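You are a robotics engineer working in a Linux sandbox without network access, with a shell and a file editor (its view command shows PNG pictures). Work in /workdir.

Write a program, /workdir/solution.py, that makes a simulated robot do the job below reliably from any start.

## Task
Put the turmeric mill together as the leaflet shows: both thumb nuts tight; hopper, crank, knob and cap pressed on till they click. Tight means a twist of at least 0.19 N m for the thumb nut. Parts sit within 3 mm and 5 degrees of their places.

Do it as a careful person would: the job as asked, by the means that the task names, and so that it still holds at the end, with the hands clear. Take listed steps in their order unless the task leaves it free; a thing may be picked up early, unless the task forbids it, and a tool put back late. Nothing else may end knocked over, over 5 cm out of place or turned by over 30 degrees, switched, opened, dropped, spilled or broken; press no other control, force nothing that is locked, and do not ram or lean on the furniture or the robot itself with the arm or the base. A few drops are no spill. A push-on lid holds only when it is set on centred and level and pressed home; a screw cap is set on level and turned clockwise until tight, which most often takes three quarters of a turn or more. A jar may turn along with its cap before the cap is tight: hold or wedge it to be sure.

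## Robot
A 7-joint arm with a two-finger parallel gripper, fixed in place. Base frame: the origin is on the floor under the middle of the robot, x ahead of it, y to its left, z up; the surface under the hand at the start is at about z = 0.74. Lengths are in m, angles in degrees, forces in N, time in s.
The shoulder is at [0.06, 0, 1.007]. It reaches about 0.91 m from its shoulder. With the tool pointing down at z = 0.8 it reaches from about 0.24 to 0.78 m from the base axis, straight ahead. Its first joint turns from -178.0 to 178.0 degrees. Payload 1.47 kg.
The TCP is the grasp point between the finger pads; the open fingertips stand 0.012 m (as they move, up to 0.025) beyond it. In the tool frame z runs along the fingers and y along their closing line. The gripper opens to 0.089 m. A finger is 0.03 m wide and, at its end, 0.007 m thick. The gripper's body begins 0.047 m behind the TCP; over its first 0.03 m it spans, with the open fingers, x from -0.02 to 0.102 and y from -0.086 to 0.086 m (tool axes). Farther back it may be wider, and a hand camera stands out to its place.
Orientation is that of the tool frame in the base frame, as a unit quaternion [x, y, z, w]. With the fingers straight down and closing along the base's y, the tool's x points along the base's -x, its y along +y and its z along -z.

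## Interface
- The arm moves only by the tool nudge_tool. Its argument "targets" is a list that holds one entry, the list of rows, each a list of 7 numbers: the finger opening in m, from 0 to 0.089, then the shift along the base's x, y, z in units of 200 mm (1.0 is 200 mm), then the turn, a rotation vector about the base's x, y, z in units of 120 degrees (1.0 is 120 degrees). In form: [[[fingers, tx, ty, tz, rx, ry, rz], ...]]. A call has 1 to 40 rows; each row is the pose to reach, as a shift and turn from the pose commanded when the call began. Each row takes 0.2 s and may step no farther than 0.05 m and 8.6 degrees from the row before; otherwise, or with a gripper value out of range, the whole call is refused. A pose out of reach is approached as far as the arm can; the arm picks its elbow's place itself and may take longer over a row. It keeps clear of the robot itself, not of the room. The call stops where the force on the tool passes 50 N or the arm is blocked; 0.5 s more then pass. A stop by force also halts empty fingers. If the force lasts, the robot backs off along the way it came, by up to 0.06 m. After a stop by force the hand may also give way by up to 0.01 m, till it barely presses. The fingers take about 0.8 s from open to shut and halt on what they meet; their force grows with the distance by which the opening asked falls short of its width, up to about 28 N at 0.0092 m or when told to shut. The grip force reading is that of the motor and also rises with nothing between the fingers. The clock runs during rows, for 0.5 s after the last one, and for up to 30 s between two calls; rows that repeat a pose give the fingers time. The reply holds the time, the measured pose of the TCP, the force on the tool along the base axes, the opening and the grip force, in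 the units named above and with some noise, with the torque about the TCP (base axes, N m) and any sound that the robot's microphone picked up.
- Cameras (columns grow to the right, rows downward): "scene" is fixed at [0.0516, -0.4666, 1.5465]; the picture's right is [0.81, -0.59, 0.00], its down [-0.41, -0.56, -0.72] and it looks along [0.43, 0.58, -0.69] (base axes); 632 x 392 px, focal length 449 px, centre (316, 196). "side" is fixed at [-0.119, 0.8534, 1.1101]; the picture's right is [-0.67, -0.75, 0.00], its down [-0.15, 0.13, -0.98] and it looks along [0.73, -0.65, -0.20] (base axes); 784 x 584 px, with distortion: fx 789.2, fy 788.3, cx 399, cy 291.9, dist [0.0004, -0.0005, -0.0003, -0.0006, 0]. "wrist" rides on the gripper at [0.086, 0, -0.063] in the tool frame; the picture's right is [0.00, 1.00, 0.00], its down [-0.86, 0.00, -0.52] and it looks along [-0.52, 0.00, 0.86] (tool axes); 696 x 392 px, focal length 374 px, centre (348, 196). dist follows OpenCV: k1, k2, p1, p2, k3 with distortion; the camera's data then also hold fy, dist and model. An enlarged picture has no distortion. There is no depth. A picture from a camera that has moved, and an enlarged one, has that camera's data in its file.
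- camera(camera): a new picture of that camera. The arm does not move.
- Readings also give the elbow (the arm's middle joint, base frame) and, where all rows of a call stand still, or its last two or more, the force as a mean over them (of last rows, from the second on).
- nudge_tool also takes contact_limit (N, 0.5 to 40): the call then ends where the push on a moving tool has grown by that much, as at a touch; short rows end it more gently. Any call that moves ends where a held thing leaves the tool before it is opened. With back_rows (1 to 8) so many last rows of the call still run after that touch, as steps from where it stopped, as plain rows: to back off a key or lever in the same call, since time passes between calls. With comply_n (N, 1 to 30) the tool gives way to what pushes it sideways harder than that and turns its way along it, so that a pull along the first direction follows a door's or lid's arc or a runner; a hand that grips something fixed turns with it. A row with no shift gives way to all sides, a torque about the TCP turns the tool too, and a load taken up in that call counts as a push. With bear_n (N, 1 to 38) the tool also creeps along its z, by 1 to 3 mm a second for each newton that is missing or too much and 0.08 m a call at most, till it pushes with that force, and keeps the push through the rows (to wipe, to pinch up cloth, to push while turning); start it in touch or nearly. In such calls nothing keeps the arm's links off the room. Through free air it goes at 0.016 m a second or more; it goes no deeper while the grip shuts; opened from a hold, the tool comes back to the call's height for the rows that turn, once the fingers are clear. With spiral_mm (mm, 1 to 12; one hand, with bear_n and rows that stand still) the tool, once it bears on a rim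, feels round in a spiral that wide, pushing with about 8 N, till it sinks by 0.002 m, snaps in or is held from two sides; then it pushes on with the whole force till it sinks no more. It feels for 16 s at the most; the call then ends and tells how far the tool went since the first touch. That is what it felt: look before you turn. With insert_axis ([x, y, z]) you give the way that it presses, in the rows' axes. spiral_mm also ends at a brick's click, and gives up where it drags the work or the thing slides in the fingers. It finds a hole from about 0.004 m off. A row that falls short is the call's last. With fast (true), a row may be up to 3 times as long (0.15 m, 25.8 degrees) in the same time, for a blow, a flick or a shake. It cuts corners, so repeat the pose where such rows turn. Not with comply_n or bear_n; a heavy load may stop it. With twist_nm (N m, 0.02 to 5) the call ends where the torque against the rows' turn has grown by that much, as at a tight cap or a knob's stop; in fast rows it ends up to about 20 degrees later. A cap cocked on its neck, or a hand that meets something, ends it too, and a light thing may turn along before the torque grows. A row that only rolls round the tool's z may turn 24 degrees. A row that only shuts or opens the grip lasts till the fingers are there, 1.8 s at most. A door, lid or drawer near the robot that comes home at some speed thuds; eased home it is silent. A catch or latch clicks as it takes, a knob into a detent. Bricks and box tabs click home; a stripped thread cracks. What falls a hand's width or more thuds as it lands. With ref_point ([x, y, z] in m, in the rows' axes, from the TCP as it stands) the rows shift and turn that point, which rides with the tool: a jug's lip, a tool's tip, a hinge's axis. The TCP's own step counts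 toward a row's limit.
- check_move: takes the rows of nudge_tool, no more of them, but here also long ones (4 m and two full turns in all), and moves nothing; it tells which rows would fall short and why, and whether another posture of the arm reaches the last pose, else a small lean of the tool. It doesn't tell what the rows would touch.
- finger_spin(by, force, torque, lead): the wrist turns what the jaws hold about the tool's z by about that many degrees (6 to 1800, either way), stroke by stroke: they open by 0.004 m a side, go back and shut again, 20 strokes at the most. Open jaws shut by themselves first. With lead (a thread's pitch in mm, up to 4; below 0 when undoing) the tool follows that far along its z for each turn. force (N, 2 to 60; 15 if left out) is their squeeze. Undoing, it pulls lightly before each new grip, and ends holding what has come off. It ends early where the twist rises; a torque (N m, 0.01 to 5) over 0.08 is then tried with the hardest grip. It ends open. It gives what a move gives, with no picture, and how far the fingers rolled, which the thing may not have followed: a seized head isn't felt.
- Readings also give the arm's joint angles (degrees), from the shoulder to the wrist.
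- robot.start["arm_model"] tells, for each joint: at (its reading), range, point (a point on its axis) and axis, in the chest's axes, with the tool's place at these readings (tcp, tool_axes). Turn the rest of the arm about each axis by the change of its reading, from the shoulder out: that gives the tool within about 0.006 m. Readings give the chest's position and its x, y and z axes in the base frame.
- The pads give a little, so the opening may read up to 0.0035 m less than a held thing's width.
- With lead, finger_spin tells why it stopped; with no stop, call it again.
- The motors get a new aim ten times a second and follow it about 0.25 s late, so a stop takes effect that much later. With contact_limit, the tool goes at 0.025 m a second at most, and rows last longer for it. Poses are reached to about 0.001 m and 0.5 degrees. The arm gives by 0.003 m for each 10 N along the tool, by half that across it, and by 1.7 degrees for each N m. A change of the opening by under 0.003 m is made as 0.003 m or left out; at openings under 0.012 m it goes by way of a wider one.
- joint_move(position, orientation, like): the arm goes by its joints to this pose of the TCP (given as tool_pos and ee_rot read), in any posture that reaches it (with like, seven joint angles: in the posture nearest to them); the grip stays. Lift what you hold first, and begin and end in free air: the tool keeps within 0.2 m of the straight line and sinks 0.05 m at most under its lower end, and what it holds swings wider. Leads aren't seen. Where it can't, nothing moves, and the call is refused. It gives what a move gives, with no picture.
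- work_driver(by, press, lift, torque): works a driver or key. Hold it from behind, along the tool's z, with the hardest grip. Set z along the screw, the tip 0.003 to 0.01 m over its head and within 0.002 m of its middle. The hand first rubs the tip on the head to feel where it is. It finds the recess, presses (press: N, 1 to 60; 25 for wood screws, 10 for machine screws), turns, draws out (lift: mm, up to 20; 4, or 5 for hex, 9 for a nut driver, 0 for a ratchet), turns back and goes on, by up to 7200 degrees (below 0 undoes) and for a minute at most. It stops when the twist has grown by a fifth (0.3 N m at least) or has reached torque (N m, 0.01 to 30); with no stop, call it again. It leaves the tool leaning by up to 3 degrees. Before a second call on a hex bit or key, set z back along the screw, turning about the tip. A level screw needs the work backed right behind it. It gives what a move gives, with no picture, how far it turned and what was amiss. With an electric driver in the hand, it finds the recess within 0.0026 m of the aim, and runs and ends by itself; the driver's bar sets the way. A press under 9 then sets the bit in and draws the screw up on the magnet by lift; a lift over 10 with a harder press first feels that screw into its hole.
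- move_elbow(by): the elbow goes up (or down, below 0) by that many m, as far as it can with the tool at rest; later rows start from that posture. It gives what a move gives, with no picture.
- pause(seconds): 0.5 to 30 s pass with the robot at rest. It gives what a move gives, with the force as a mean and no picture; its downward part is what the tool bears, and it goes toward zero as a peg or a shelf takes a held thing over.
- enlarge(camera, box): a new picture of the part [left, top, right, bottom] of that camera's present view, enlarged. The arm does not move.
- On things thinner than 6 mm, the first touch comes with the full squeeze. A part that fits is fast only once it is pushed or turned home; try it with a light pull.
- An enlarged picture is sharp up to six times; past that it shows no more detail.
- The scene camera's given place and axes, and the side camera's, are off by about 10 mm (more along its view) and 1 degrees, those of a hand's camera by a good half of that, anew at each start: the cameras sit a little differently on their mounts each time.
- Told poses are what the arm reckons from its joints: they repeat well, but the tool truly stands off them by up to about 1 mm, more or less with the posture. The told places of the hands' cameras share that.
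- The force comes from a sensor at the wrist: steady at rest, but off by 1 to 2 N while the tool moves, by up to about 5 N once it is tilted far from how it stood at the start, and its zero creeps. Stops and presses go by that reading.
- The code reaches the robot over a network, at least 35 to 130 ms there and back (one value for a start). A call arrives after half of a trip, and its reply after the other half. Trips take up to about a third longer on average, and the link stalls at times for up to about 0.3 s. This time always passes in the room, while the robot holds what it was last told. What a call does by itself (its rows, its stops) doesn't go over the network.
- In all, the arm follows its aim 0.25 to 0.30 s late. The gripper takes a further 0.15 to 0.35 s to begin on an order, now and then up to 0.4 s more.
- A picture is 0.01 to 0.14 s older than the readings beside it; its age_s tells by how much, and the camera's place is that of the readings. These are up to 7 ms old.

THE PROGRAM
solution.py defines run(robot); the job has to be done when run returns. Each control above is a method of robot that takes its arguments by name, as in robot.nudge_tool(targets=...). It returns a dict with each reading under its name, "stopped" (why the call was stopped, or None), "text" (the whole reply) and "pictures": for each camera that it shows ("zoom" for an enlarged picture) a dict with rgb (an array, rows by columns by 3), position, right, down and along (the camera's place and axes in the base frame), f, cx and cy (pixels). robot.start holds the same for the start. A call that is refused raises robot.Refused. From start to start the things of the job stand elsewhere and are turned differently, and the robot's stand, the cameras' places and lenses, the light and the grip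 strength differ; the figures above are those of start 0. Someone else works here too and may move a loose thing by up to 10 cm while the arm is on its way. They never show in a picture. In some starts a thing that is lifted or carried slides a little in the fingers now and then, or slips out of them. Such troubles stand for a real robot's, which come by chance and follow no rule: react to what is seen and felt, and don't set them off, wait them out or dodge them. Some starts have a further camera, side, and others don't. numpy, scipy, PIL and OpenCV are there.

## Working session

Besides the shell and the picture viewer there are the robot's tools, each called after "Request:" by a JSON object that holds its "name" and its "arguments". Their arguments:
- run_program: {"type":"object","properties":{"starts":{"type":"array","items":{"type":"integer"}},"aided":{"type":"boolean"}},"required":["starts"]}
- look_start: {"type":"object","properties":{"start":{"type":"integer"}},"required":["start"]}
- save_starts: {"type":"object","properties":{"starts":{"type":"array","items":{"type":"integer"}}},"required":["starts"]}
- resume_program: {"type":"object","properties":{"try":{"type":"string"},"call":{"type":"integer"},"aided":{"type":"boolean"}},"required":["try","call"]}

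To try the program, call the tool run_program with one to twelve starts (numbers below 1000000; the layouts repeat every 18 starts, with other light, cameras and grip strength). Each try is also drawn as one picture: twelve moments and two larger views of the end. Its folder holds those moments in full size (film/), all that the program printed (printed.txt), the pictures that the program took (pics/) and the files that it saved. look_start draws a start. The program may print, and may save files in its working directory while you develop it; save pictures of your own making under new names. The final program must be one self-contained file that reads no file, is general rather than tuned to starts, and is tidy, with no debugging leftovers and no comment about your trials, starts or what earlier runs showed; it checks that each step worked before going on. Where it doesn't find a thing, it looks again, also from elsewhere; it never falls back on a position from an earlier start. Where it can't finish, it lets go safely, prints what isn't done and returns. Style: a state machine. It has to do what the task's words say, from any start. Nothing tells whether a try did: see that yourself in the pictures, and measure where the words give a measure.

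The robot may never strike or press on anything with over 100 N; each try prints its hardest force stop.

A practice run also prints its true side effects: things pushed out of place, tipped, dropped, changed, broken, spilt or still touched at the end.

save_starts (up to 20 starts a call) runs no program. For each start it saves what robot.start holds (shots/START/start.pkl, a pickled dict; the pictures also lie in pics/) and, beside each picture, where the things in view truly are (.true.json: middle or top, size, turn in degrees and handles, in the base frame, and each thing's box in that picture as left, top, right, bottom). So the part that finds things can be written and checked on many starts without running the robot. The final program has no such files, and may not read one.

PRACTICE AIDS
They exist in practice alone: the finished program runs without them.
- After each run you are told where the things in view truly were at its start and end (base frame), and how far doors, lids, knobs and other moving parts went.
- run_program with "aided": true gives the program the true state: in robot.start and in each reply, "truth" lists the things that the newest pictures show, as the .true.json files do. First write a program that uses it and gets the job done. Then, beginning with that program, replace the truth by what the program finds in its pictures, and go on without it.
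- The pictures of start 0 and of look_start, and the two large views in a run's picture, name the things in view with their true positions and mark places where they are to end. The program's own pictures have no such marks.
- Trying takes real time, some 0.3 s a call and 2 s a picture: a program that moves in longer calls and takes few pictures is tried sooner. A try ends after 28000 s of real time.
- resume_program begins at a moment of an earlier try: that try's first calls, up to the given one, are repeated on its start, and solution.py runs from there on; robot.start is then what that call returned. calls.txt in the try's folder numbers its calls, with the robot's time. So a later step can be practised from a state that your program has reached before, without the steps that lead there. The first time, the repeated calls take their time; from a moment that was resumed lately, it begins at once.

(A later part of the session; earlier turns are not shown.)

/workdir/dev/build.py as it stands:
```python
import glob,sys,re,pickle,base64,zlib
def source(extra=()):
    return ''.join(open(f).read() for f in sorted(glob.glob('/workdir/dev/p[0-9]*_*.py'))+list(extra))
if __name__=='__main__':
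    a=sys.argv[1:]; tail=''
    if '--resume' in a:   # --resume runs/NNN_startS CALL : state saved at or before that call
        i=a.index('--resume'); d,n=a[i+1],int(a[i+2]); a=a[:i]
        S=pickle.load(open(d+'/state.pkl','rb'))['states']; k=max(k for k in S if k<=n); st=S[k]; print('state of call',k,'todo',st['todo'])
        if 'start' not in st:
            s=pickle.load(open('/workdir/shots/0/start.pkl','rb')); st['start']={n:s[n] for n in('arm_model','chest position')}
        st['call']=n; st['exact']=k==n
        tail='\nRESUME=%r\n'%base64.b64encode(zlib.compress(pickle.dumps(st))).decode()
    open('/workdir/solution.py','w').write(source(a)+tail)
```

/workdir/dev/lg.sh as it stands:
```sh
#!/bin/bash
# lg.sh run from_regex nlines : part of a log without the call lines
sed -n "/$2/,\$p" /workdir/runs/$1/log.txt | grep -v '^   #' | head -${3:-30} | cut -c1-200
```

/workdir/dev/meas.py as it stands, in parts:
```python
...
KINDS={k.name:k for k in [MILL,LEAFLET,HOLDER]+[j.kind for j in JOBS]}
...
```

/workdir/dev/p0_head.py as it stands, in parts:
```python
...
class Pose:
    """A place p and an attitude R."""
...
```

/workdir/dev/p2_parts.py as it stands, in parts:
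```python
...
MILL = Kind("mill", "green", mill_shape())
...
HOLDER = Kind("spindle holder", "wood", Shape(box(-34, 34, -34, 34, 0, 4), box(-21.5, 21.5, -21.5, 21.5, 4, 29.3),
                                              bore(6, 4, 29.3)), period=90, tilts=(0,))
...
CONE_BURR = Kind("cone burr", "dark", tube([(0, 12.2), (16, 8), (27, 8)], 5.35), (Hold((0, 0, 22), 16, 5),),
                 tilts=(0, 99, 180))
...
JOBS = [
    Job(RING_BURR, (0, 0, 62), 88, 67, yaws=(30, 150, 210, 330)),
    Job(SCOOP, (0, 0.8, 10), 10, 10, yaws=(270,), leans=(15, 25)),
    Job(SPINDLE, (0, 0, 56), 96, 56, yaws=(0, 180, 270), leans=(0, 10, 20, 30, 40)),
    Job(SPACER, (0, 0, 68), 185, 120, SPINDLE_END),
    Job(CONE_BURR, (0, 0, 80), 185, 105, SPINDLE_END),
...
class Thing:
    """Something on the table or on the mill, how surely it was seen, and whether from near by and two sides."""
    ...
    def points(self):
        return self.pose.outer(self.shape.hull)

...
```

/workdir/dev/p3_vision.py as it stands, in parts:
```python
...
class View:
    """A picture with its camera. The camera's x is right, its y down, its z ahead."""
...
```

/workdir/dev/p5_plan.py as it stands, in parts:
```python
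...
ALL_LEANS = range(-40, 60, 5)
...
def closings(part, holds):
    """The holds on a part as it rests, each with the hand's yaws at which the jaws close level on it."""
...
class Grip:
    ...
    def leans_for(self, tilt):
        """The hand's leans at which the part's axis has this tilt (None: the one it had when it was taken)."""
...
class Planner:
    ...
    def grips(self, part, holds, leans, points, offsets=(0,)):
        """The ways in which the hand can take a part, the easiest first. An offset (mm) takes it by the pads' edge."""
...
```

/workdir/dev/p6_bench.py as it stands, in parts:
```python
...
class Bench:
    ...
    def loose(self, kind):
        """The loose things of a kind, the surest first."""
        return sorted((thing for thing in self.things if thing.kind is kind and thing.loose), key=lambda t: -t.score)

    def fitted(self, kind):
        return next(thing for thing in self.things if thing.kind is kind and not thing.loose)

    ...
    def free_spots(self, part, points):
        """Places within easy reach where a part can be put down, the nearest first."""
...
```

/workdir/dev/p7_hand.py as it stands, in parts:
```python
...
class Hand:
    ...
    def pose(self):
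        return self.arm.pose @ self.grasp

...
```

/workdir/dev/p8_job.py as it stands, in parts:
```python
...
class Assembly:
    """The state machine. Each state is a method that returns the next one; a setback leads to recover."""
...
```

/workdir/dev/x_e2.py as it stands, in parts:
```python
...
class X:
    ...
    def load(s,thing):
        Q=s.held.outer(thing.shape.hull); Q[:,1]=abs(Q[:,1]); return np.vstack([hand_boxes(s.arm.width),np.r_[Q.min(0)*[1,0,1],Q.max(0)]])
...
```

Request:
{"name": "run_program", "arguments": {"starts": [15,17,0,3,5,9]}}

```text
start 15: the program ran to its end; ended at 854 s after 408 calls; force stops 0; side effects: none; picture: runs/031_start15/film.png
truly, at the start (base frame, m): catch scoop middle [0.679, 0.02, 0.757], turned 29.0 degrees; six-sided ring burr middle [0.649, 0.367, 0.757], turned -83.0 degrees; mill spindle middle [0.667, 0.481, 0.808], turned -115.0 degrees; brass spacer middle [0.542, 0.453, 0.746], turned 65.0 degrees; cone burr middle [0.72, 0.384, 0.753], turned 72.0 degrees; feed auger middle [0.49, 0.243, 0.75], turned -5.0 degrees; bearing bridge middle [0.498, 0.032, 0.745], turned -168.0 degrees; flanged bush middle [0.549, 0.109, 0.749], turned -80.0 degrees; fineness ring middle [0.574, -0.103, 0.745], turned -115.0 degrees; brass hopper middle [0.775, 0.231, 0.762], turned 89.0 degrees; thumb nut middle [0.566, 0.197, 0.747], turned 81.0 degrees; thumb nut middle [0.516, -0.244, 0.747], turned -87.0 degrees; mill crank middle [0.395, 0.159, 0.752], turned 140.0 degrees; crank knob middle [0.701, -0.15, 0.753], turned -82.0 degrees; red spindle cap middle [0.493, -0.131, 0.747], turned -170.0 degrees
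truly, at the end (base frame, m): catch scoop middle [0.647, 0.175, 0.767], turned -90.0 degrees; six-sided ring burr middle [0.668, 0.175, 0.819], turned -89.0 degrees; mill spindle middle [0.668, 0.175, 0.86], turned -71.0 degrees; brass spacer middle [0.561, 0.361, 0.747], turned -170.0 degrees; cone burr middle [0.591, 0.355, 0.75], turned 31.0 degrees; feed auger middle [0.414, 0.226, 0.75], turned 7.0 degrees; bearing bridge middle [0.498, 0.032, 0.745], turned -168.0 degrees; flanged bush middle [0.54, 0.117, 0.749], turned -64.0 degrees; fineness ring middle [0.574, -0.103, 0.745], turned -115.0 degrees; brass hopper middle [0.775, 0.231, 0.762], turned 89.0 degrees; thumb nut middle [0.54, 0.242, 0.747], turned 90.0 degrees; thumb nut middle [0.516, -0.244, 0.747], turned -87.0 degrees; mill crank middle [0.395, 0.158, 0.752], turned 141.0 degrees; crank knob middle [0.701, -0.15, 0.753], turned -82.0 degrees; red spindle cap middle [0.493, -0.131, 0.747], turned -170.0 degrees; spindle holder middle [0.667, 0.481, 0.755], turned -115.0 degrees
! 82 ring burr the arm was stopped on its way (DROPPED the held thing left)
! 119 ring burr the arm was stopped on its way (DROPPED the held thing left)
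! 136 ring burr the ring burr is not on the mill
! 253 scoop the arm was stopped on its way (DROPPED the held thing left)
! 362 spacer the arm was stopped on its way (stopped in row 23: the held thing left
! 465 spacer the arm was stopped on its way (DROPPED the held thing left)
! 492 cone burr the arm was stopped on its way (DROPPED the held thing left)
! 512 cone burr there is no way to take the cone burr
! 556 cone burr there is no way to take the cone burr
! 600 cone burr there is no way to take the cone burr
! 644 cone burr there is no way to take the cone burr
! 689 cone burr there is no way to take the cone burr
! 734 cone burr there is no way to take the cone burr
! 778 cone burr there is no way to take the cone burr
! 823 cone burr there is no way to take the cone burr
Stopped: there is no way to take the cone burr. Not done: cone burr, auger, hopper, bridge, bush, thumb nut, thumb nut, fineness ring, crank, cap, knob.

start 17: the program ran to its end; ended at 1394 s after 768 calls; force stops 0; side effects: none; picture: runs/031_start17/film.png
truly, at the start (base frame, m): catch scoop middle [0.705, 0.108, 0.757], turned -77.0 degrees; six-sided ring burr middle [0.578, 0.162, 0.757], turned 31.0 degrees; mill spindle middle [0.548, 0.327, 0.808], turned -111.0 degrees; brass spacer middle [0.388, 0.167, 0.746], turned 10.0 degrees; cone burr middle [0.648, 0.206, 0.753], turned 137.0 degrees; feed auger middle [0.497, 0.059, 0.75], turned 131.0 degrees; bearing bridge middle [0.58, -0.251, 0.745], turned -10.0 degrees; flanged bush middle [0.646, -0.374, 0.749], turned 10.0 degrees; fineness ring middle [0.68, -0.158, 0.745], turned -106.0 degrees; brass hopper middle [0.799, -0.087, 0.762], turned -180.0 degrees; thumb nut middle [0.503,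 0.142, 0.747], turned 86.0 degrees; thumb nut middle [0.552, -0.063, 0.747], turned 22.0 degrees; mill crank middle [0.771, 0.011, 0.752], turned 41.0 degrees; crank knob middle [0.457, -0.217, 0.753], turned 134.0 degrees; red spindle cap middle [0.605, -0.083, 0.747], turned 83.0 degrees; spindle holder middle [0.548, 0.327, 0.755], turned -111.0 degrees
truly, at the end (base frame, m): 
! 80 ring burr the arm was stopped on its way (stopped in row 10: the held thing left
! 144 ring burr the arm was stopped on its way (DROPPED the held thing left)
! 302 scoop the arm was stopped on its way (DROPPED the held thing left)
! 377 spindle the arm was stopped on its way (DROPPED the held thing left)
! 509 spacer the arm was stopped on its way (DROPPED the held thing left)
! 607 auger the arm was stopped on its way (DROPPED the held thing left)
! 649 auger the arm was stopped on its way (DROPPED the held thing left)
! 688 auger what the fingers met is not as wide as the auger
! 723 auger what the fingers met is not as wide as the auger
! 846 auger the auger does not go in
! 980 auger the auger does not go in
! 1114 auger the auger does not go in
! 1247 auger the auger does not go in
! 1381 auger the auger does not go in
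Stopped: the auger does not go in. Not done: auger, hopper, bridge, bush, thumb nut, thumb nut, fineness ring, crank, cap, knob.

start 0: the program ran to its end; ended at 745 s after 318 calls; force stops 0; side effects: none; picture: runs/031_start0/film.png
truly, at the start (base frame, m): catch scoop middle [0.491, 0.313, 0.757], turned 116.0 degrees; six-sided ring burr middle [0.75, 0.221, 0.757], turned 54.0 degrees; mill spindle middle [0.64, 0.37, 0.808], turned -66.0 degrees; brass spacer middle [0.593, 0.512, 0.746], turned -42.0 degrees; cone burr middle [0.622, 0.242, 0.753], turned 93.0 degrees; feed auger middle [0.483, 0.004, 0.75], turned 173.0 degrees; bearing bridge middle [0.388, -0.062, 0.745], turned 84.0 degrees; flanged bush middle [0.431, -0.23, 0.749], turned 44.0 degrees; fineness ring middle [0.58, -0.215, 0.745], turned 170.0 degrees; brass hopper middle [0.799, 0.068, 0.762], turned 54.0 degrees; thumb nut middle [0.707, 0.135, 0.747], turned -96.0 degrees; thumb nut middle [0.569, -0.069, 0.747], turned 69.0 degrees; mill crank middle [0.496, 0.154, 0.752], turned -82.0 degrees; crank knob middle [0.553, 0.019, 0.753], turned -95.0 degrees; red spindle cap middle [0.714, -0.131, 0.747], turned 6.0 degrees
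truly, at the end (base frame, m): catch scoop middle [0.598, 0.125, 0.767], turned -90.0 degrees; six-sided ring burr middle [0.618, 0.125, 0.819], turned 90.0 degrees; mill spindle middle [0.618, 0.125, 0.86], turned -7.0 degrees; brass spacer middle [0.618, 0.125, 0.814], turned 9.0 degrees; cone burr middle [0.524, 0.185, 0.75], turned -107.0 degrees; feed auger middle [0.483, 0.004, 0.75], turned 173.0 degrees; bearing bridge middle [0.388, -0.062, 0.745], turned 84.0 degrees; flanged bush middle [0.431, -0.23, 0.749], turned 44.0 degrees; fineness ring middle [0.58, -0.215, 0.745], turned 170.0 degrees; brass hopper middle [0.799, 0.068, 0.762], turned 54.0 degrees; thumb nut middle [0.707, 0.135, 0.747], turned -96.0 degrees; thumb nut middle [0.569, -0.069, 0.747], turned 69.0 degrees; mill crank middle [0.31, 0.271, 0.752], turned -47.0 degrees; crank knob middle [0.553, 0.019, 0.753], turned -95.0 degrees; red spindle cap middle [0.714, -0.131, 0.747], turned 6.0 degrees; spindle holder middle [0.64, 0.37, 0.755], turned -66.0 degrees
! 80 ring burr the ring burr slipped out of the fingers
! 148 scoop the crank slipped out of the fingers
! 178 scoop the arm was stopped on its way (DROPPED the held thing left)
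! 205 scoop the arm was stopped on its way (stopped in row 13: the held thing left
! 350 cone burr the arm was stopped on its way (DROPPED the held thing left)
! 371 cone burr there is no way to take the cone burr
! 420 cone burr there is no way to take the cone burr
! 469 cone burr there is no way to take the cone burr
! 517 cone burr there is no way to take the cone burr
! 566 cone burr there is no way to take the cone burr
! 615 cone burr there is no way to take the cone burr
! 664 cone burr there is no way to take the cone burr
! 713 cone burr there is no way to take the cone burr
Stopped: there is no way to take the cone burr. Not done: cone burr, auger, hopper, bridge, bush, thumb nut, thumb nut, fineness ring, crank, cap, knob.

start 3: the program ran to its end; ended at 1287 s after 722 calls; force stops 0; side effects: none; picture: runs/031_start3/film.png
truly, at the start (base frame, m): catch scoop middle [0.534, 0.09, 0.757], turned 178.0 degrees; six-sided ring burr middle [0.67, 0.091, 0.757], turned 92.0 degrees; mill spindle middle [0.561, 0.231, 0.808], turned -107.0 degrees; brass spacer middle [0.65, 0.327, 0.746], turned 138.0 degrees; cone burr middle [0.381, 0.024, 0.753], turned 98.0 degrees; feed auger middle [0.466, 0.325, 0.75], turned 126.0 degrees; bearing bridge middle [0.653, -0.267, 0.745], turned -127.0 degrees; flanged bush middle [0.452, -0.099, 0.749], turned 87.0 degrees; fineness ring middle [0.748, -0.295, 0.745], turned 40.0 degrees; brass hopper middle [0.747, -0.041, 0.762], turned 20.0 degrees; thumb nut middle [0.551, -0.357, 0.747], turned 150.0 degrees; thumb nut middle [0.566, -0.2, 0.747], turned -137.0 degrees; mill crank middle [0.837, -0.308, 0.752], turned 63.0 degrees; crank knob middle [0.52, -0.11, 0.753],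 turned 169.0 degrees; red spindle cap middle [0.804, -0.239, 0.747], turned -174.0 degrees
truly, at the end (base frame, m): catch scoop middle [0.598, -0.026, 0.767], turned -90.0 degrees; six-sided ring burr middle [0.618, -0.025, 0.819], turned -29.0 degrees; mill spindle middle [0.54, 0.011, 0.767], turned -133.0 degrees; brass spacer middle [0.65, 0.327, 0.746], turned 138.0 degrees; cone burr middle [0.381, 0.024, 0.753], turned 98.0 degrees; feed auger middle [0.466, 0.325, 0.75], turned 126.0 degrees; bearing bridge middle [0.653, -0.267, 0.745], turned -127.0 degrees; flanged bush middle [0.452, -0.099, 0.749], turned 87.0 degrees; fineness ring middle [0.748, -0.295, 0.745], turned 40.0 degrees; brass hopper middle [0.747, -0.041, 0.762], turned 20.0 degrees; thumb nut middle [0.551, -0.357, 0.747], turned 150.0 degrees; thumb nut middle [0.566, -0.2, 0.747], turned -137.0 degrees; mill crank middle [0.837, -0.308, 0.752], turned 63.0 degrees; crank knob middle [0.52, -0.11, 0.753], turned 169.0 degrees; red spindle cap middle [0.804, -0.239, 0.747], turned -174.0 degrees; spindle holder middle [0.56, 0.231, 0.755], turned -107.0 degrees
! 156 spindle the arm was stopped on its way (DROPPED the held thing left)
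! 1285 spindle the spindle could not be brought to its place
Stopped: the spindle could not be brought to its place. Not done: spindle, spacer, cone burr, auger, hopper, bridge, bush, thumb nut, thumb nut, fineness ring, crank, cap, knob.

start 5: the program ran to its end; ended at 1847 s after 1019 calls; force stops 0; side effects: none; picture: runs/031_start5/film.png
truly, at the start (base frame, m): catch scoop middle [0.556, 0.185, 0.757], turned 114.0 degrees; six-sided ring burr middle [0.435, 0.008, 0.757], turned 66.0 degrees; mill spindle middle [0.554, 0.32, 0.808], turned -78.0 degrees; brass spacer middle [0.694, 0.202, 0.746], turned -8.0 degrees; cone burr middle [0.705, 0.285, 0.753], turned 64.0 degrees; feed auger middle [0.702, 0.072, 0.75], turned 151.0 degrees; bearing bridge middle [0.498, -0.248, 0.745], turned 65.0 degrees; flanged bush middle [0.506, 0.061, 0.749], turned 40.0 degrees; fineness ring middle [0.625, -0.113, 0.745], turned -65.0 degrees; brass hopper middle [0.767, -0.393, 0.762], turned -8.0 degrees; thumb nut middle [0.697, 0.15, 0.747], turned 142.0 degrees; thumb nut middle [0.709, -0.006, 0.747], turned -170.0 degrees; mill crank middle [0.773, -0.003, 0.752], turned 84.0 degrees; crank knob middle [0.642, -0.347, 0.753], turned -106.0 degrees; red spindle cap middle [0.691, -0.257, 0.747], turned 122.0 degrees
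truly, at the end (base frame, m): catch scoop middle [0.598, 0.024, 0.767], turned -90.0 degrees; six-sided ring burr middle [0.618, 0.025, 0.819], turned 91.0 degrees; mill spindle middle [0.618, 0.025, 0.861], turned -18.0 degrees; brass spacer middle [0.618, 0.025, 0.814], turned 148.0 degrees; cone burr middle [0.618, 0.025, 0.833], turned 98.0 degrees; feed auger middle [0.618, 0.025, 0.857], turned -112.0 degrees; bearing bridge middle [0.618, 0.025, 0.879], turned -90.0 degrees; flanged bush middle [0.618, 0.025, 0.884], turned 48.0 degrees; fineness ring middle [0.618, 0.025, 0.898], turned 140.0 degrees; brass hopper middle [0.618, 0.025, 0.842], turned 115.0 degrees; thumb nut middle [0.618, -0.025, 0.891], turned 75.0 degrees; thumb nut middle [0.618, 0.075, 0.891], turned -92.0 degrees; mill crank middle [0.618, -0.008, 0.916], turned -91.0 degrees; crank knob middle [0.618, -0.042, 0.931], turned 180.0 degrees; red spindle cap middle [0.619, 0.024, 0.924], turned -29.0 degrees
! 72 ring burr what the fingers met is not as wide as the ring burr
! 138 scoop the arm was stopped on its way (stopped in row 9: the held thing left 
! 191 scoop the arm was stopped on its way (DROPPED the held thing left)
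! 517 spacer the arm was stopped on its way (stopped in row 11: the held thing left
! 615 auger the auger slipped out of the fingers
! 685 hopper the arm was stopped on its way (DROPPED the held thing left)
! 812 bridge the arm was stopped on its way (DROPPED the held thing left)
! 841 bridge the bridge slipped out of the fingers
! 958 bush the arm was stopped on its way (DROPPED the held thing left)
! 995 bush the arm was stopped on its way (DROPPED the held thing left)
! 1025 bush the bush slipped out of the fingers
! 1057 bush the arm was stopped on its way (stopped in row 6: the held thing left 
! 1550 fineness ring the arm was stopped on its way (stopped in row 21: the held thing left
! 1590 fineness ring the arm was stopped on its way (DROPPED the held thing left)
The mill is put together.

start 9: the program ran to its end; ended at 714 s after 429 calls; force stops 0; side effects: none; picture: runs/031_start9/film.png
truly, at the start (base frame, m): catch scoop middle [0.531, 0.39, 0.757], turned 42.0 degrees; six-sided ring burr middle [0.579, 0.568, 0.757], turned 111.0 degrees; mill spindle middle [0.691, 0.378, 0.808], turned -63.0 degrees; brass spacer middle [0.494, 0.296, 0.746], turned 11.0 degrees; cone burr middle [0.486, 0.209, 0.753], turned 86.0 degrees; feed auger middle [0.67, 0.172, 0.75], turned 172.0 degrees; bearing bridge middle [0.759, -0.136, 0.745], turned -100.0 degrees; flanged bush middle [0.554, -0.127, 0.749], turned 70.0 degrees; fineness ring middle [0.391, 0.073, 0.745], turned 73.0 degrees; brass hopper middle [0.724, -0.323, 0.762], turned -177.0 degrees; thumb nut middle [0.707, 0.093, 0.747], turned -123.0 degrees; thumb nut middle [0.657, -0.147, 0.747], turned 94.0 degrees; mill crank middle [0.484, 0.109, 0.752], turned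 137.0 degrees; crank knob middle [0.599, -0.348, 0.753], turned -11.0 degrees; red spindle cap middle [0.575, -0.277, 0.747], turned 39.0 degrees; lemon scent wick middle [0.538, -0.45, 0.758], turned -90.0 degrees
truly, at the end (base frame, m): catch scoop middle [0.598, 0.075, 0.767], turned -90.0 degrees; six-sided ring burr middle [0.618, 0.075, 0.819], turned 150.0 degrees; mill spindle middle [0.618, 0.075, 0.86], turned -8.0 degrees; brass spacer middle [0.618, 0.075, 0.814], turned 66.0 degrees; cone burr middle [0.618, 0.075, 0.833], turned 168.0 degrees; feed auger middle [0.618, 0.075, 0.857], turned -143.0 degrees; bearing bridge middle [0.759, -0.136, 0.745], turned -100.0 degrees; flanged bush middle [0.552, -0.124, 0.749], turned 68.0 degrees; fineness ring middle [0.391, 0.073, 0.745], turned 73.0 degrees; brass hopper middle [0.458, -0.069, 0.775], turned -1.0 degrees; thumb nut middle [0.707, 0.093, 0.747], turned -123.0 degrees; thumb nut middle [0.657, -0.147, 0.747], turned 94.0 degrees; mill crank middle [0.466, -0.043, 0.752], turned 150.0 degrees; crank knob middle [0.599, -0.348, 0.753], turned -11.0 degrees; red spindle cap middle [0.575, -0.277, 0.747], turned 39.0 degrees
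! 82 ring burr the arm was stopped on its way (DROPPED the held thing left)
! 151 ring burr the arm was stopped on its way (DROPPED the held thing left)
! 343 cone burr the cone burr slipped out of the fingers
! 446 hopper the arm was stopped on its way (DROPPED the held thing left)
! 462 hopper the hopper is not on the mill
! 549 hopper the arm was stopped on its way (stopped in row 7: the held thing left 
! 623 hopper the hopper is nowhere to be seen
! 696 hopper the hopper is nowhere to be seen
Stopped: the hopper is nowhere to be seen. Not done: hopper, bridge, bush, thumb nut, thumb nut, fineness ring, crank, cap, knob.
```

```bash
cd /workdir && dev/lg.sh 031_start0 'recover.*DROPPED.* 3[45][0-9]\.' 10; echo; dev/lg.sh 031_start17 'recover.*DROPPED.* 60[0-9]\.' 42; echo; dev/lg.sh 031_start3 'recover' 16; echo; dev/lg.sh 031_start9 'recover.*DROPPED.* 44[0-9]\.' 40
```

```text
!! recover the arm was stopped on its way (DROPPED the held thing left) #212 350.1 [ -75.2 -129.7  207.3]
  search cone burr #214 t 353.0
  stock + cone burr(0.53,0.18,T99)0.71 -  s029
  study cone burr #226 [0.525, 0.185, 0.75] tilt 99 -> 99 0.75 s030
!! recover there is no way to take the cone burr #226 371.2 [ -73.  -114.6  123.8]
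  search  #227 t 402.6
  stock + cone burr(0.53,0.18,T99)0.79 -  s031
  study cone burr #239 [0.526, 0.185, 0.75] tilt 99 -> 99 0.79 s032
!! recover there is no way to take the cone burr #239 420.3 [ -72.8 -114.5  123.1]
  search  #240 t 451.6

!! recover the arm was stopped on its way (DROPPED the held thing left) #387 607.7 [-53.  -93.  198.8]
  search auger #389 t 610.3
  stock + auger(0.54,0.13,T90)0.63 -  s051
  study auger #400 [0.541, 0.131, 0.751] tilt 90 -> 0 0.5 s052
== pick auger #400 t 627.2 [0.541, 0.131, 0.741] tilt 0 lean 0 cost 0.78 seat
  found [-0.27  0.37  0.01] [0. 0. 0.] 0.6 s053
  lower_in auger #410 t 641.4
  route 1 29 z 84 cpu 0.11
!! recover the arm was stopped on its way (DROPPED the held thing left) #412 649.5 [-10.9 -18.2 198.9]
  search auger #414 t 652.3
  stock + auger(0.55,0.06,T90)0.59 -  s054
  study auger #426 [0.548, 0.064, 0.751] tilt 90 -> 0 0.47 s055
== pick auger #426 t 669.9 [0.548, 0.064, 0.741] tilt 0 lean 0 cost 4.9 seat
  found [ 0.14 -0.18 -0.04] [0. 0. 0.] 0.55 s056
!! recover what the fingers met is not as wide as the auger #436 688.7 [-40.4 -71.2   3.4]
  study auger #446 [0.549, 0.065, 0.751] tilt 0 -> 0 0.49 s057
== pick auger #446 t 704.5 [0.549, 0.065, 0.741] tilt 0 lean 0 cost 9.92 seat
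  found [ 0.04  0.07 -0.01] [0. 0. 0.] 0.53 s058
!! recover what the fingers met is not as wide as the auger #456 723.7 [-40.7 -69.6   3.9]
  study auger #466 [0.549, 0.065, 0.751] tilt 0 -> 0 0.51 s059
== pick auger #466 t 739.4 [0.549, 0.065, 0.741] tilt 0 lean 0 cost 14.88 seat
  found [ 0.08 -0.11 -0.01] [0. 0. 0.] 0.52 s060
  lower_in auger #476 t 758.5
  route 1 29 z 84 cpu 0.1
  inhand [0.54 0.07 0.  ] [0. 0. 0.] 0.49 [ -0.2   0.4 199. ] s061
  sight [ -0.49  -0.03 184.88] [0.75, 0.84] s062
  route 1 6 z 224 cpu 0.02
  inhand [0.16 0.2  0.  ] [-0.  0.  0.] 0.53 [ -0.8  -0.7 202.9] s063
  sight [ -0.45  -0.09 185.04] [0.75, 0.84] s064
  route 1 6 z 224 cpu 0.02
  inhand [0.17 0.19 0.  ] [0. 0. 0.] 0.53 [ -0.1   0.6 204.8] s065
  sight [ -0.62  -0.07 184.97] [0.74, 0.81] s066
  route 1 6 z 224 cpu 0.02
  inhand [ 0.24  0.04 -0.  ] [-0. -0. -0.] 0.52 [ -0.3  -1.9 207.9] s067
  sight [ -0.75  -0.3  185.08] [0.74, 0.82] s068
!! recover the auger does not go in #513 846.7 [ -2.2   1.5 184.9]
  put_back auger #513 t 846.7
  set_down auger #514 t 848.1
  route 1 23 z 228 cpu 0.08
  inhand [-0.03 -0.09  0.  ] [-0.  0.  0.] 0.53 [-39.6 -69.5  14.4] s069
  study auger #528 [0.549, 0.063, 0.751] tilt 0 -> 0 0.47 s070
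== pick auger #528 t 872.5 [0.549, 0.063, 0.741] tilt 0 lean 0 cost 14.92 seat

!! recover the arm was stopped on its way (DROPPED the held thing left) #92 156.2 [-42.7 -74.4 110.4]
  search spindle #94 t 158.8
  stock + spindle(0.52,0.03)0.34 -  s011
  study spindle #105 [0.544, 0.011, 0.745] tilt 0 -> 90 0.4 s012
  search  #105 t 173.7
  stock + auger(0.47,0.33)0.60 spindle(0.52,0.03)0.28 - auger(0.47,0.32)0.49 s013
  stock + spindle(0.53,-0.00,T90)0.39 - spindle(0.52,0.03)0.28 s014
  study spindle #141 [0.538, 0.003, 0.745] tilt 90 -> 90 0.45 s015
== pick spindle #141 t 233.9 [0.585, -0.041, 0.745] tilt 90 lean -35 cost 4.24 seat
  stock +  - spindle(0.54,0.00,T90)0.19 s016
  search spindle #145 t 241.2
  stock + spindle(0.52,0.03)0.26 -  s017
  stock + spindle(0.49,0.04)0.42 - spindle(0.52,0.03)0.31 s018
  study spindle #198 [0.536, 0.006, 0.745] tilt 0 -> 90 0.44 s019
== pick spindle #198 t 337.7 [0.584, -0.037, 0.745] tilt 90 lean -35 cost 4.28 seat
  stock +  - spindle(0.54,0.01,T90)0.16 s020

!! recover the arm was stopped on its way (DROPPED the held thing left) #278 446.2 [ -0.3   0.  198.5]
  measure hopper 1 [ 0.65 -0.12  0.  ] [-0.1 -0.  -0. ] 0.14 s041
  measure hopper 2 [-0.84  0.07 -0.91] [ 0.2  0.  -0. ] 0.15 s042
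  measure hopper 3 [-0.65 -0.07 -0.37] [0.3 0.  0. ] 0.14 s043
!! recover the hopper is not on the mill #289 462.6 [ -4.7   2.6 204.2]
  search hopper #290 t 466.3
  stock + hopper(0.46,-0.09,T76)0.70 -  s044
  study hopper #304 [0.465, -0.091, 0.772] tilt 76 -> 76 0.53 s045
== pick hopper #304 t 484.5 [0.486, -0.096, 0.767] tilt 76 lean -25 cost 6.89 [ 0.43 -0.17  0.74]
  found [-0.04  0.08 -0.11] [-0.  -0.   0.2] 0.49 s046
  set_down hopper #313 t 503.7
  route 1 21 z 95 cpu 0.05
  inhand [ 0.2   0.11 -0.1 ] [-0.   0.4 -0. ] 0.65 [ 241.8 -184.8   14.9] s047
== pick hopper #318 t 513.5 [0.434, -0.167, 0.74] tilt 0 lean 0 cost 0.51 seat
  found [-0.01 -0.08 -0.11] [0. 0. 0.] 0.25 s048
  search hopper #324 t 521.1
  stock + hopper(0.43,-0.17)0.70 -  s049
  study hopper #335 [0.431, -0.17, 0.761] tilt 0 -> 0 0.64 s050
== pick hopper #335 t 535.3 [0.431, -0.17, 0.739] tilt 0 lean 0 cost 0.52 seat
  found [-0.12  0.17 -0.35] [0. 0. 0.] 0.67 s051
  lower_in hopper #344 t 547.8
  route 4 33 z 92 cpu 0.17
!! recover the arm was stopped on its way (stopped in row 7: the held thing left the tool; the commanded pose is now the measured one) #345 549.9 [ 122.7 -165.9   42. ]
  search hopper #347 t 552.8
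!! recover the hopper is nowhere to be seen #392 623.2 [-353.7 -186.   317.6]
  search  #393 t 643.3
!! give_up the hopper is nowhere to be seen #428 696.1 [-353.9 -185.7  317.8]
END t 713.8 cpu 131.05 todo 9
```

```bash
cd /workdir && cat dev/mont.py; python3 dev/mont.py /tmp/m.png 3 0.62 0 runs/031_start17/s05[1258]_*.jpg runs/031_start17/s061_*.jpg runs/031_start3/s01[2569]_*.jpg runs/031_start9/s04[58]_*.jpg runs/031_start0/s030_*.jpg; ls runs/031_start9/pics | grep png | tail -22 | tr '\n' ' '
```

```text
import sys
from PIL import Image, ImageDraw
# usage: mont.py out cols scale crop(0/1) files...
out,cols,sc,crop=sys.argv[1],int(sys.argv[2]),float(sys.argv[3]),int(sys.argv[4]); fs=sys.argv[5:]
ims=[]
for f in fs:
    im=Image.open(f).convert('RGB')
    if crop: w,h=im.size; im=im.crop(((w-h)//2,0,(w+h)//2,h))
    im=im.resize((int(im.width*sc),int(im.height*sc)),Image.LANCZOS); ImageDraw.Draw(im).text((3,3),f.split('/')[-1][:-4],fill=(255,255,0)); ims.append(im)
W=max(i.width for i in ims);H=max(i.height for i in ims)
M=Image.new('RGB',(W*cols,H*((len(ims)+cols-1)//cols)))
for k,im in enumerate(ims): M.paste(im,((k%cols)*W,(k//cols)*H))
M.save(out)
405_wrist.png 408_wrist.png 411_wrist.png 414_wrist.png 417_wrist.png 420_wrist.png 425_wrist.png 428_wrist.png 431_wrist.png 434_wrist.png 437_wrist.png 443_wrist.png 446_wrist.png 449_wrist.png 452_wrist.png 455_wrist.png 458_wrist.png 463_wrist.png 466_wrist.png 469_wrist.png 472_wrist.png 475_wrist.png 
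```

View /tmp/m.png

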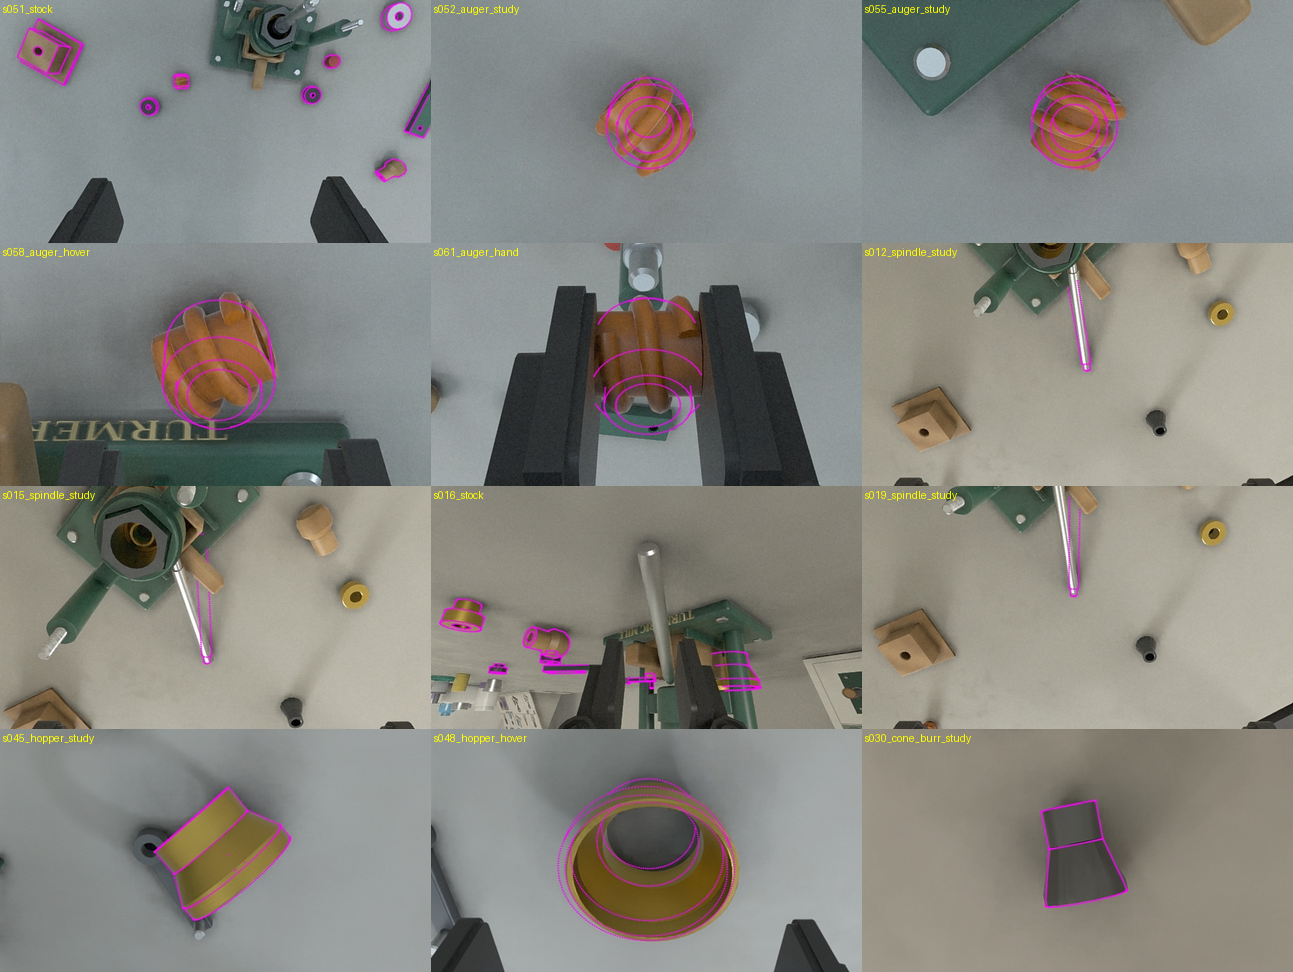

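```bash
cd /workdir && cat dev/meas.py | head -30; cat > dev/t_state.py <<'E'
# offline: rebuild an Assembly from a saved state
exec(open('/workdir/dev/meas.py').read())
import time,json,glob
class Fk:
    class Refused(Exception): pass
    def __init__(s,n): s.start=pickle.load(open(f'/workdir/shots/0/start.pkl','rb'))
def state(run,call):
    P=pickle.load(open(f'/workdir/runs/{run}/state.pkl','rb')); S=P['states']; k=max(k for k in S if k<=call); st=S[k]
    f=Fk(0); f.start.update(st['start']); s=Assembly(f); b=s.bench; a=s.arm
    b.things=[Thing(KINDS[n],Pose(p,R_),sc,lo) for n,p,R_,sc,lo in st['things']]; b.mill=b.fitted(MILL); b.surveyed=True; b.table_z=st['z']; b.table_shade=st['shade']; b.clutter=st['clutter']
    b.fallen={KINDS[n] for n in st['fallen']}; s.todo=JOBS[len(JOBS)-st['todo']:]; b.wanted=Counter([HOLDER]+[j.kind for j in s.todo])
    a.mount.p,a.mount.R=st['mount']; a.aim=Pose(*st['aim']); s.P=P; s.dir=f'/workdir/runs/{run}'
    return s
def view(s,call):
    from PIL import Image
    n,p,R,f,c,o=next(v for v in s.P['views'] if v[0]==call)
    for g in sorted(glob.glob(s.dir+'/pics/*.json')):
        j=json.load(open(g))
        if np.allclose(j['position'],p,atol=2e-4) and abs(j['f']-f)<.1 and abs(j['cx']-.5-c[0])<.1:
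            return View(dict(j,rgb=np.array(Image.open(g[:-4]+'png').convert('RGB'))),s.arm.mount,o)
E
cat > /tmp/a.py <<'E'
exec(open('/workdir/dev/t_state.py').read())
s=state('031_start0',226); b=s.bench; c=b.loose(CONE_BURR)[0]; print(c.tilt,c.pose.p,c.pose.axis,c.quarter_turns)
print(closings(c,c.kind.holds))
pts=b.points(c)
G=s.planner.grips(c,c.kind.holds,ALL_LEANS,pts); print(len(G))
for g in G[:40]: print(g.lean,round(g.width*1000),round(g.cost,1),g.leans_for(0),g.leans_for(None))
print(len(b.free_spots(c,pts)))
E
python3 /tmp/a.py
```

```text
import sys,pickle; sys.path.insert(0,'/workdir/dev')
import build; exec(build.source())
def overlay(view,items,scale=1):
    im=cv2.resize(view.rgb,None,fx=scale,fy=scale,interpolation=cv2.INTER_CUBIC)
    im=(255*(im/255.)**0.7).astype(np.uint8)
    for sh,pose,*scr in items:
        o=Outline(view,sh,pose,scr[0] if scr else ())
        for u in (o.pixels(pose)[0]+.5)*scale-.5: cv2.circle(im,(int(round(u[0]*16)),int(round(u[1]*16))),12,(255,0,255),-1,cv2.LINE_AA,4)
    return im
def save(name,ims,cols):
    H=max(i.shape[0] for i in ims);W=max(i.shape[1] for i in ims)
    M=np.zeros((H*((len(ims)+cols-1)//cols),W*cols,3),np.uint8)
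    for k,i in enumerate(ims): M[k//cols*H:k//cols*H+i.shape[0],k%cols*W:k%cols*W+i.shape[1]]=i
    cv2.imwrite('/workdir/pics/'+name+'.png',M[:,:,::-1])
def tri(views,pix):
    A=np.zeros((3,3));b=np.zeros(3)
    for v,u in zip(views,pix):
        d=unit(v.rays(np.array(u)));M=np.eye(3)-np.outer(d,d);A+=M;b+=M@v.camera.p
    X=np.linalg.solve(A,b);return X,[np.round(v.project(X)-u,1) for v,u in zip(views,pix)]
def alledges(sh,eye,step):
    parts=[e for pc in sh.pieces for e in pc.edges(eye,step)]
    return np.vstack([p for p,_ in parts]),np.vstack([t for _,t in parts])
def dimfit(views,make,dims,pose,mount=None,reaches=(4,3,2,1.5,1,1,.7,.7),free='xyw',fixed=(),count=70,posestiff=1e-3):
    names=[k for k in dims if k not in fixed]
    def place(x): 
        d=dict(zip(free,x)); return pose.turned([d.get('u',0),d.get('v',0),d.get('w',0)]).shifted(MM*np.array([d.get('x',0),d.get('y',0),d.get('z',0)]))
    for reach in reaches:
        sh=make(**dims); Js=[];rs=[];ws=[];ss=[]
        for v in views:
            eye=pose.inner(v.camera.p); ps=v.pixel_size(pose.outer(sh.middle)); step=max(sh.size/count,2.5*ps)*1.0137
99.0 [0.51224651 0.18773452 0.75223413] [ 0.9653422  -0.20890835 -0.15643447] 1
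[(Hold(point=(0, 0, 22), width=16, dip=5, spin=0, step=15, askew=0), (-12.21099867319445, 167.78900132680556)), (Hold(point=(np.float64(0.0), np.float64(0.0), np.float64(13.5)), width=np.float64(29.827561389881406), dip=6, spin=0, step=15, askew=0), (-102.21099867319445, 77.78900132680555))]
67
0 16 2.0 [] [0]
-5 16 2.3 [] [-5]
-10 16 2.6 [] [-10]
5 16 2.7 [] [5]
-15 16 3.1 [] [-15]
-20 16 3.7 [] [-20]
-25 16 4.0 [] [-25]
-30 16 4.3 [] [-30]
-35 16 4.5 [] [-35]
30 16 4.6 [] [30]
25 16 4.7 [] [25]
0 30 4.9 [] [0]
35 16 5.0 [] [35]
-5 30 5.2 [] [-5]
0 30 5.4 [] [0]
40 16 5.5 [] [40]
-10 30 5.6 [] [-10]
5 30 5.7 [] [5]
5 30 5.7 [] [5]
45 16 6.0 [] [45]
-15 30 6.1 [] [-15]
-5 30 6.1 [] [-5]
10 30 6.2 [] [10]
-5 30 6.5 [] [-5]
50 16 6.5 [] [50]
-20 30 6.5 [] [-20]
10 30 6.6 [] [10]
15 30 6.7 [] [15]
10 30 6.7 [] [10]
-10 30 6.8 [] [-10]
-10 30 7.0 [] [-10]
-25 30 7.0 [] [-25]
55 16 7.0 [] [55]
20 30 7.2 [] [20]
15 30 7.3 [] [15]
15 30 7.3 [] [15]
-15 30 7.3 [] [-15]
-15 30 7.4 [] [-15]
-30 30 7.5 [] [-30]
25 30 7.8 [] [25]
4
```

```bash
cd /workdir && python3 dev/mont.py /tmp/m.png 6 0.55 1 runs/028_start{0,15,16,17,21,22,26,28}/s*_auger_hover.jpg runs/028_start17/s*_auger_study.jpg runs/031_start5/s*_auger_study.jpg; grep -h -A1 '== pick auger' runs/028_*/log.txt | grep found | cut -c1-100
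```

```text
  found [ 0.23 -0.01  0.2 ] [0. 0. 0.] 0.72 s024
  found [-0.01 -0.11  0.1 ] [0. 0. 0.] 0.74 s006
  found [ 0.07 -0.02  0.12] [0. 0. 0.] 0.66 s006
  found [ 0.24 -0.16  0.1 ] [0. 0. 0.] 0.69 s027
  found [ 0.25 -0.03 -0.02] [0. 0. 0.] 0.65 s030
  found [-0.1   0.05  0.07] [0. 0. 0.] 0.7 s024
  found [ 0.03 -0.3   0.14] [0. 0. 0.] 0.65 s022
```

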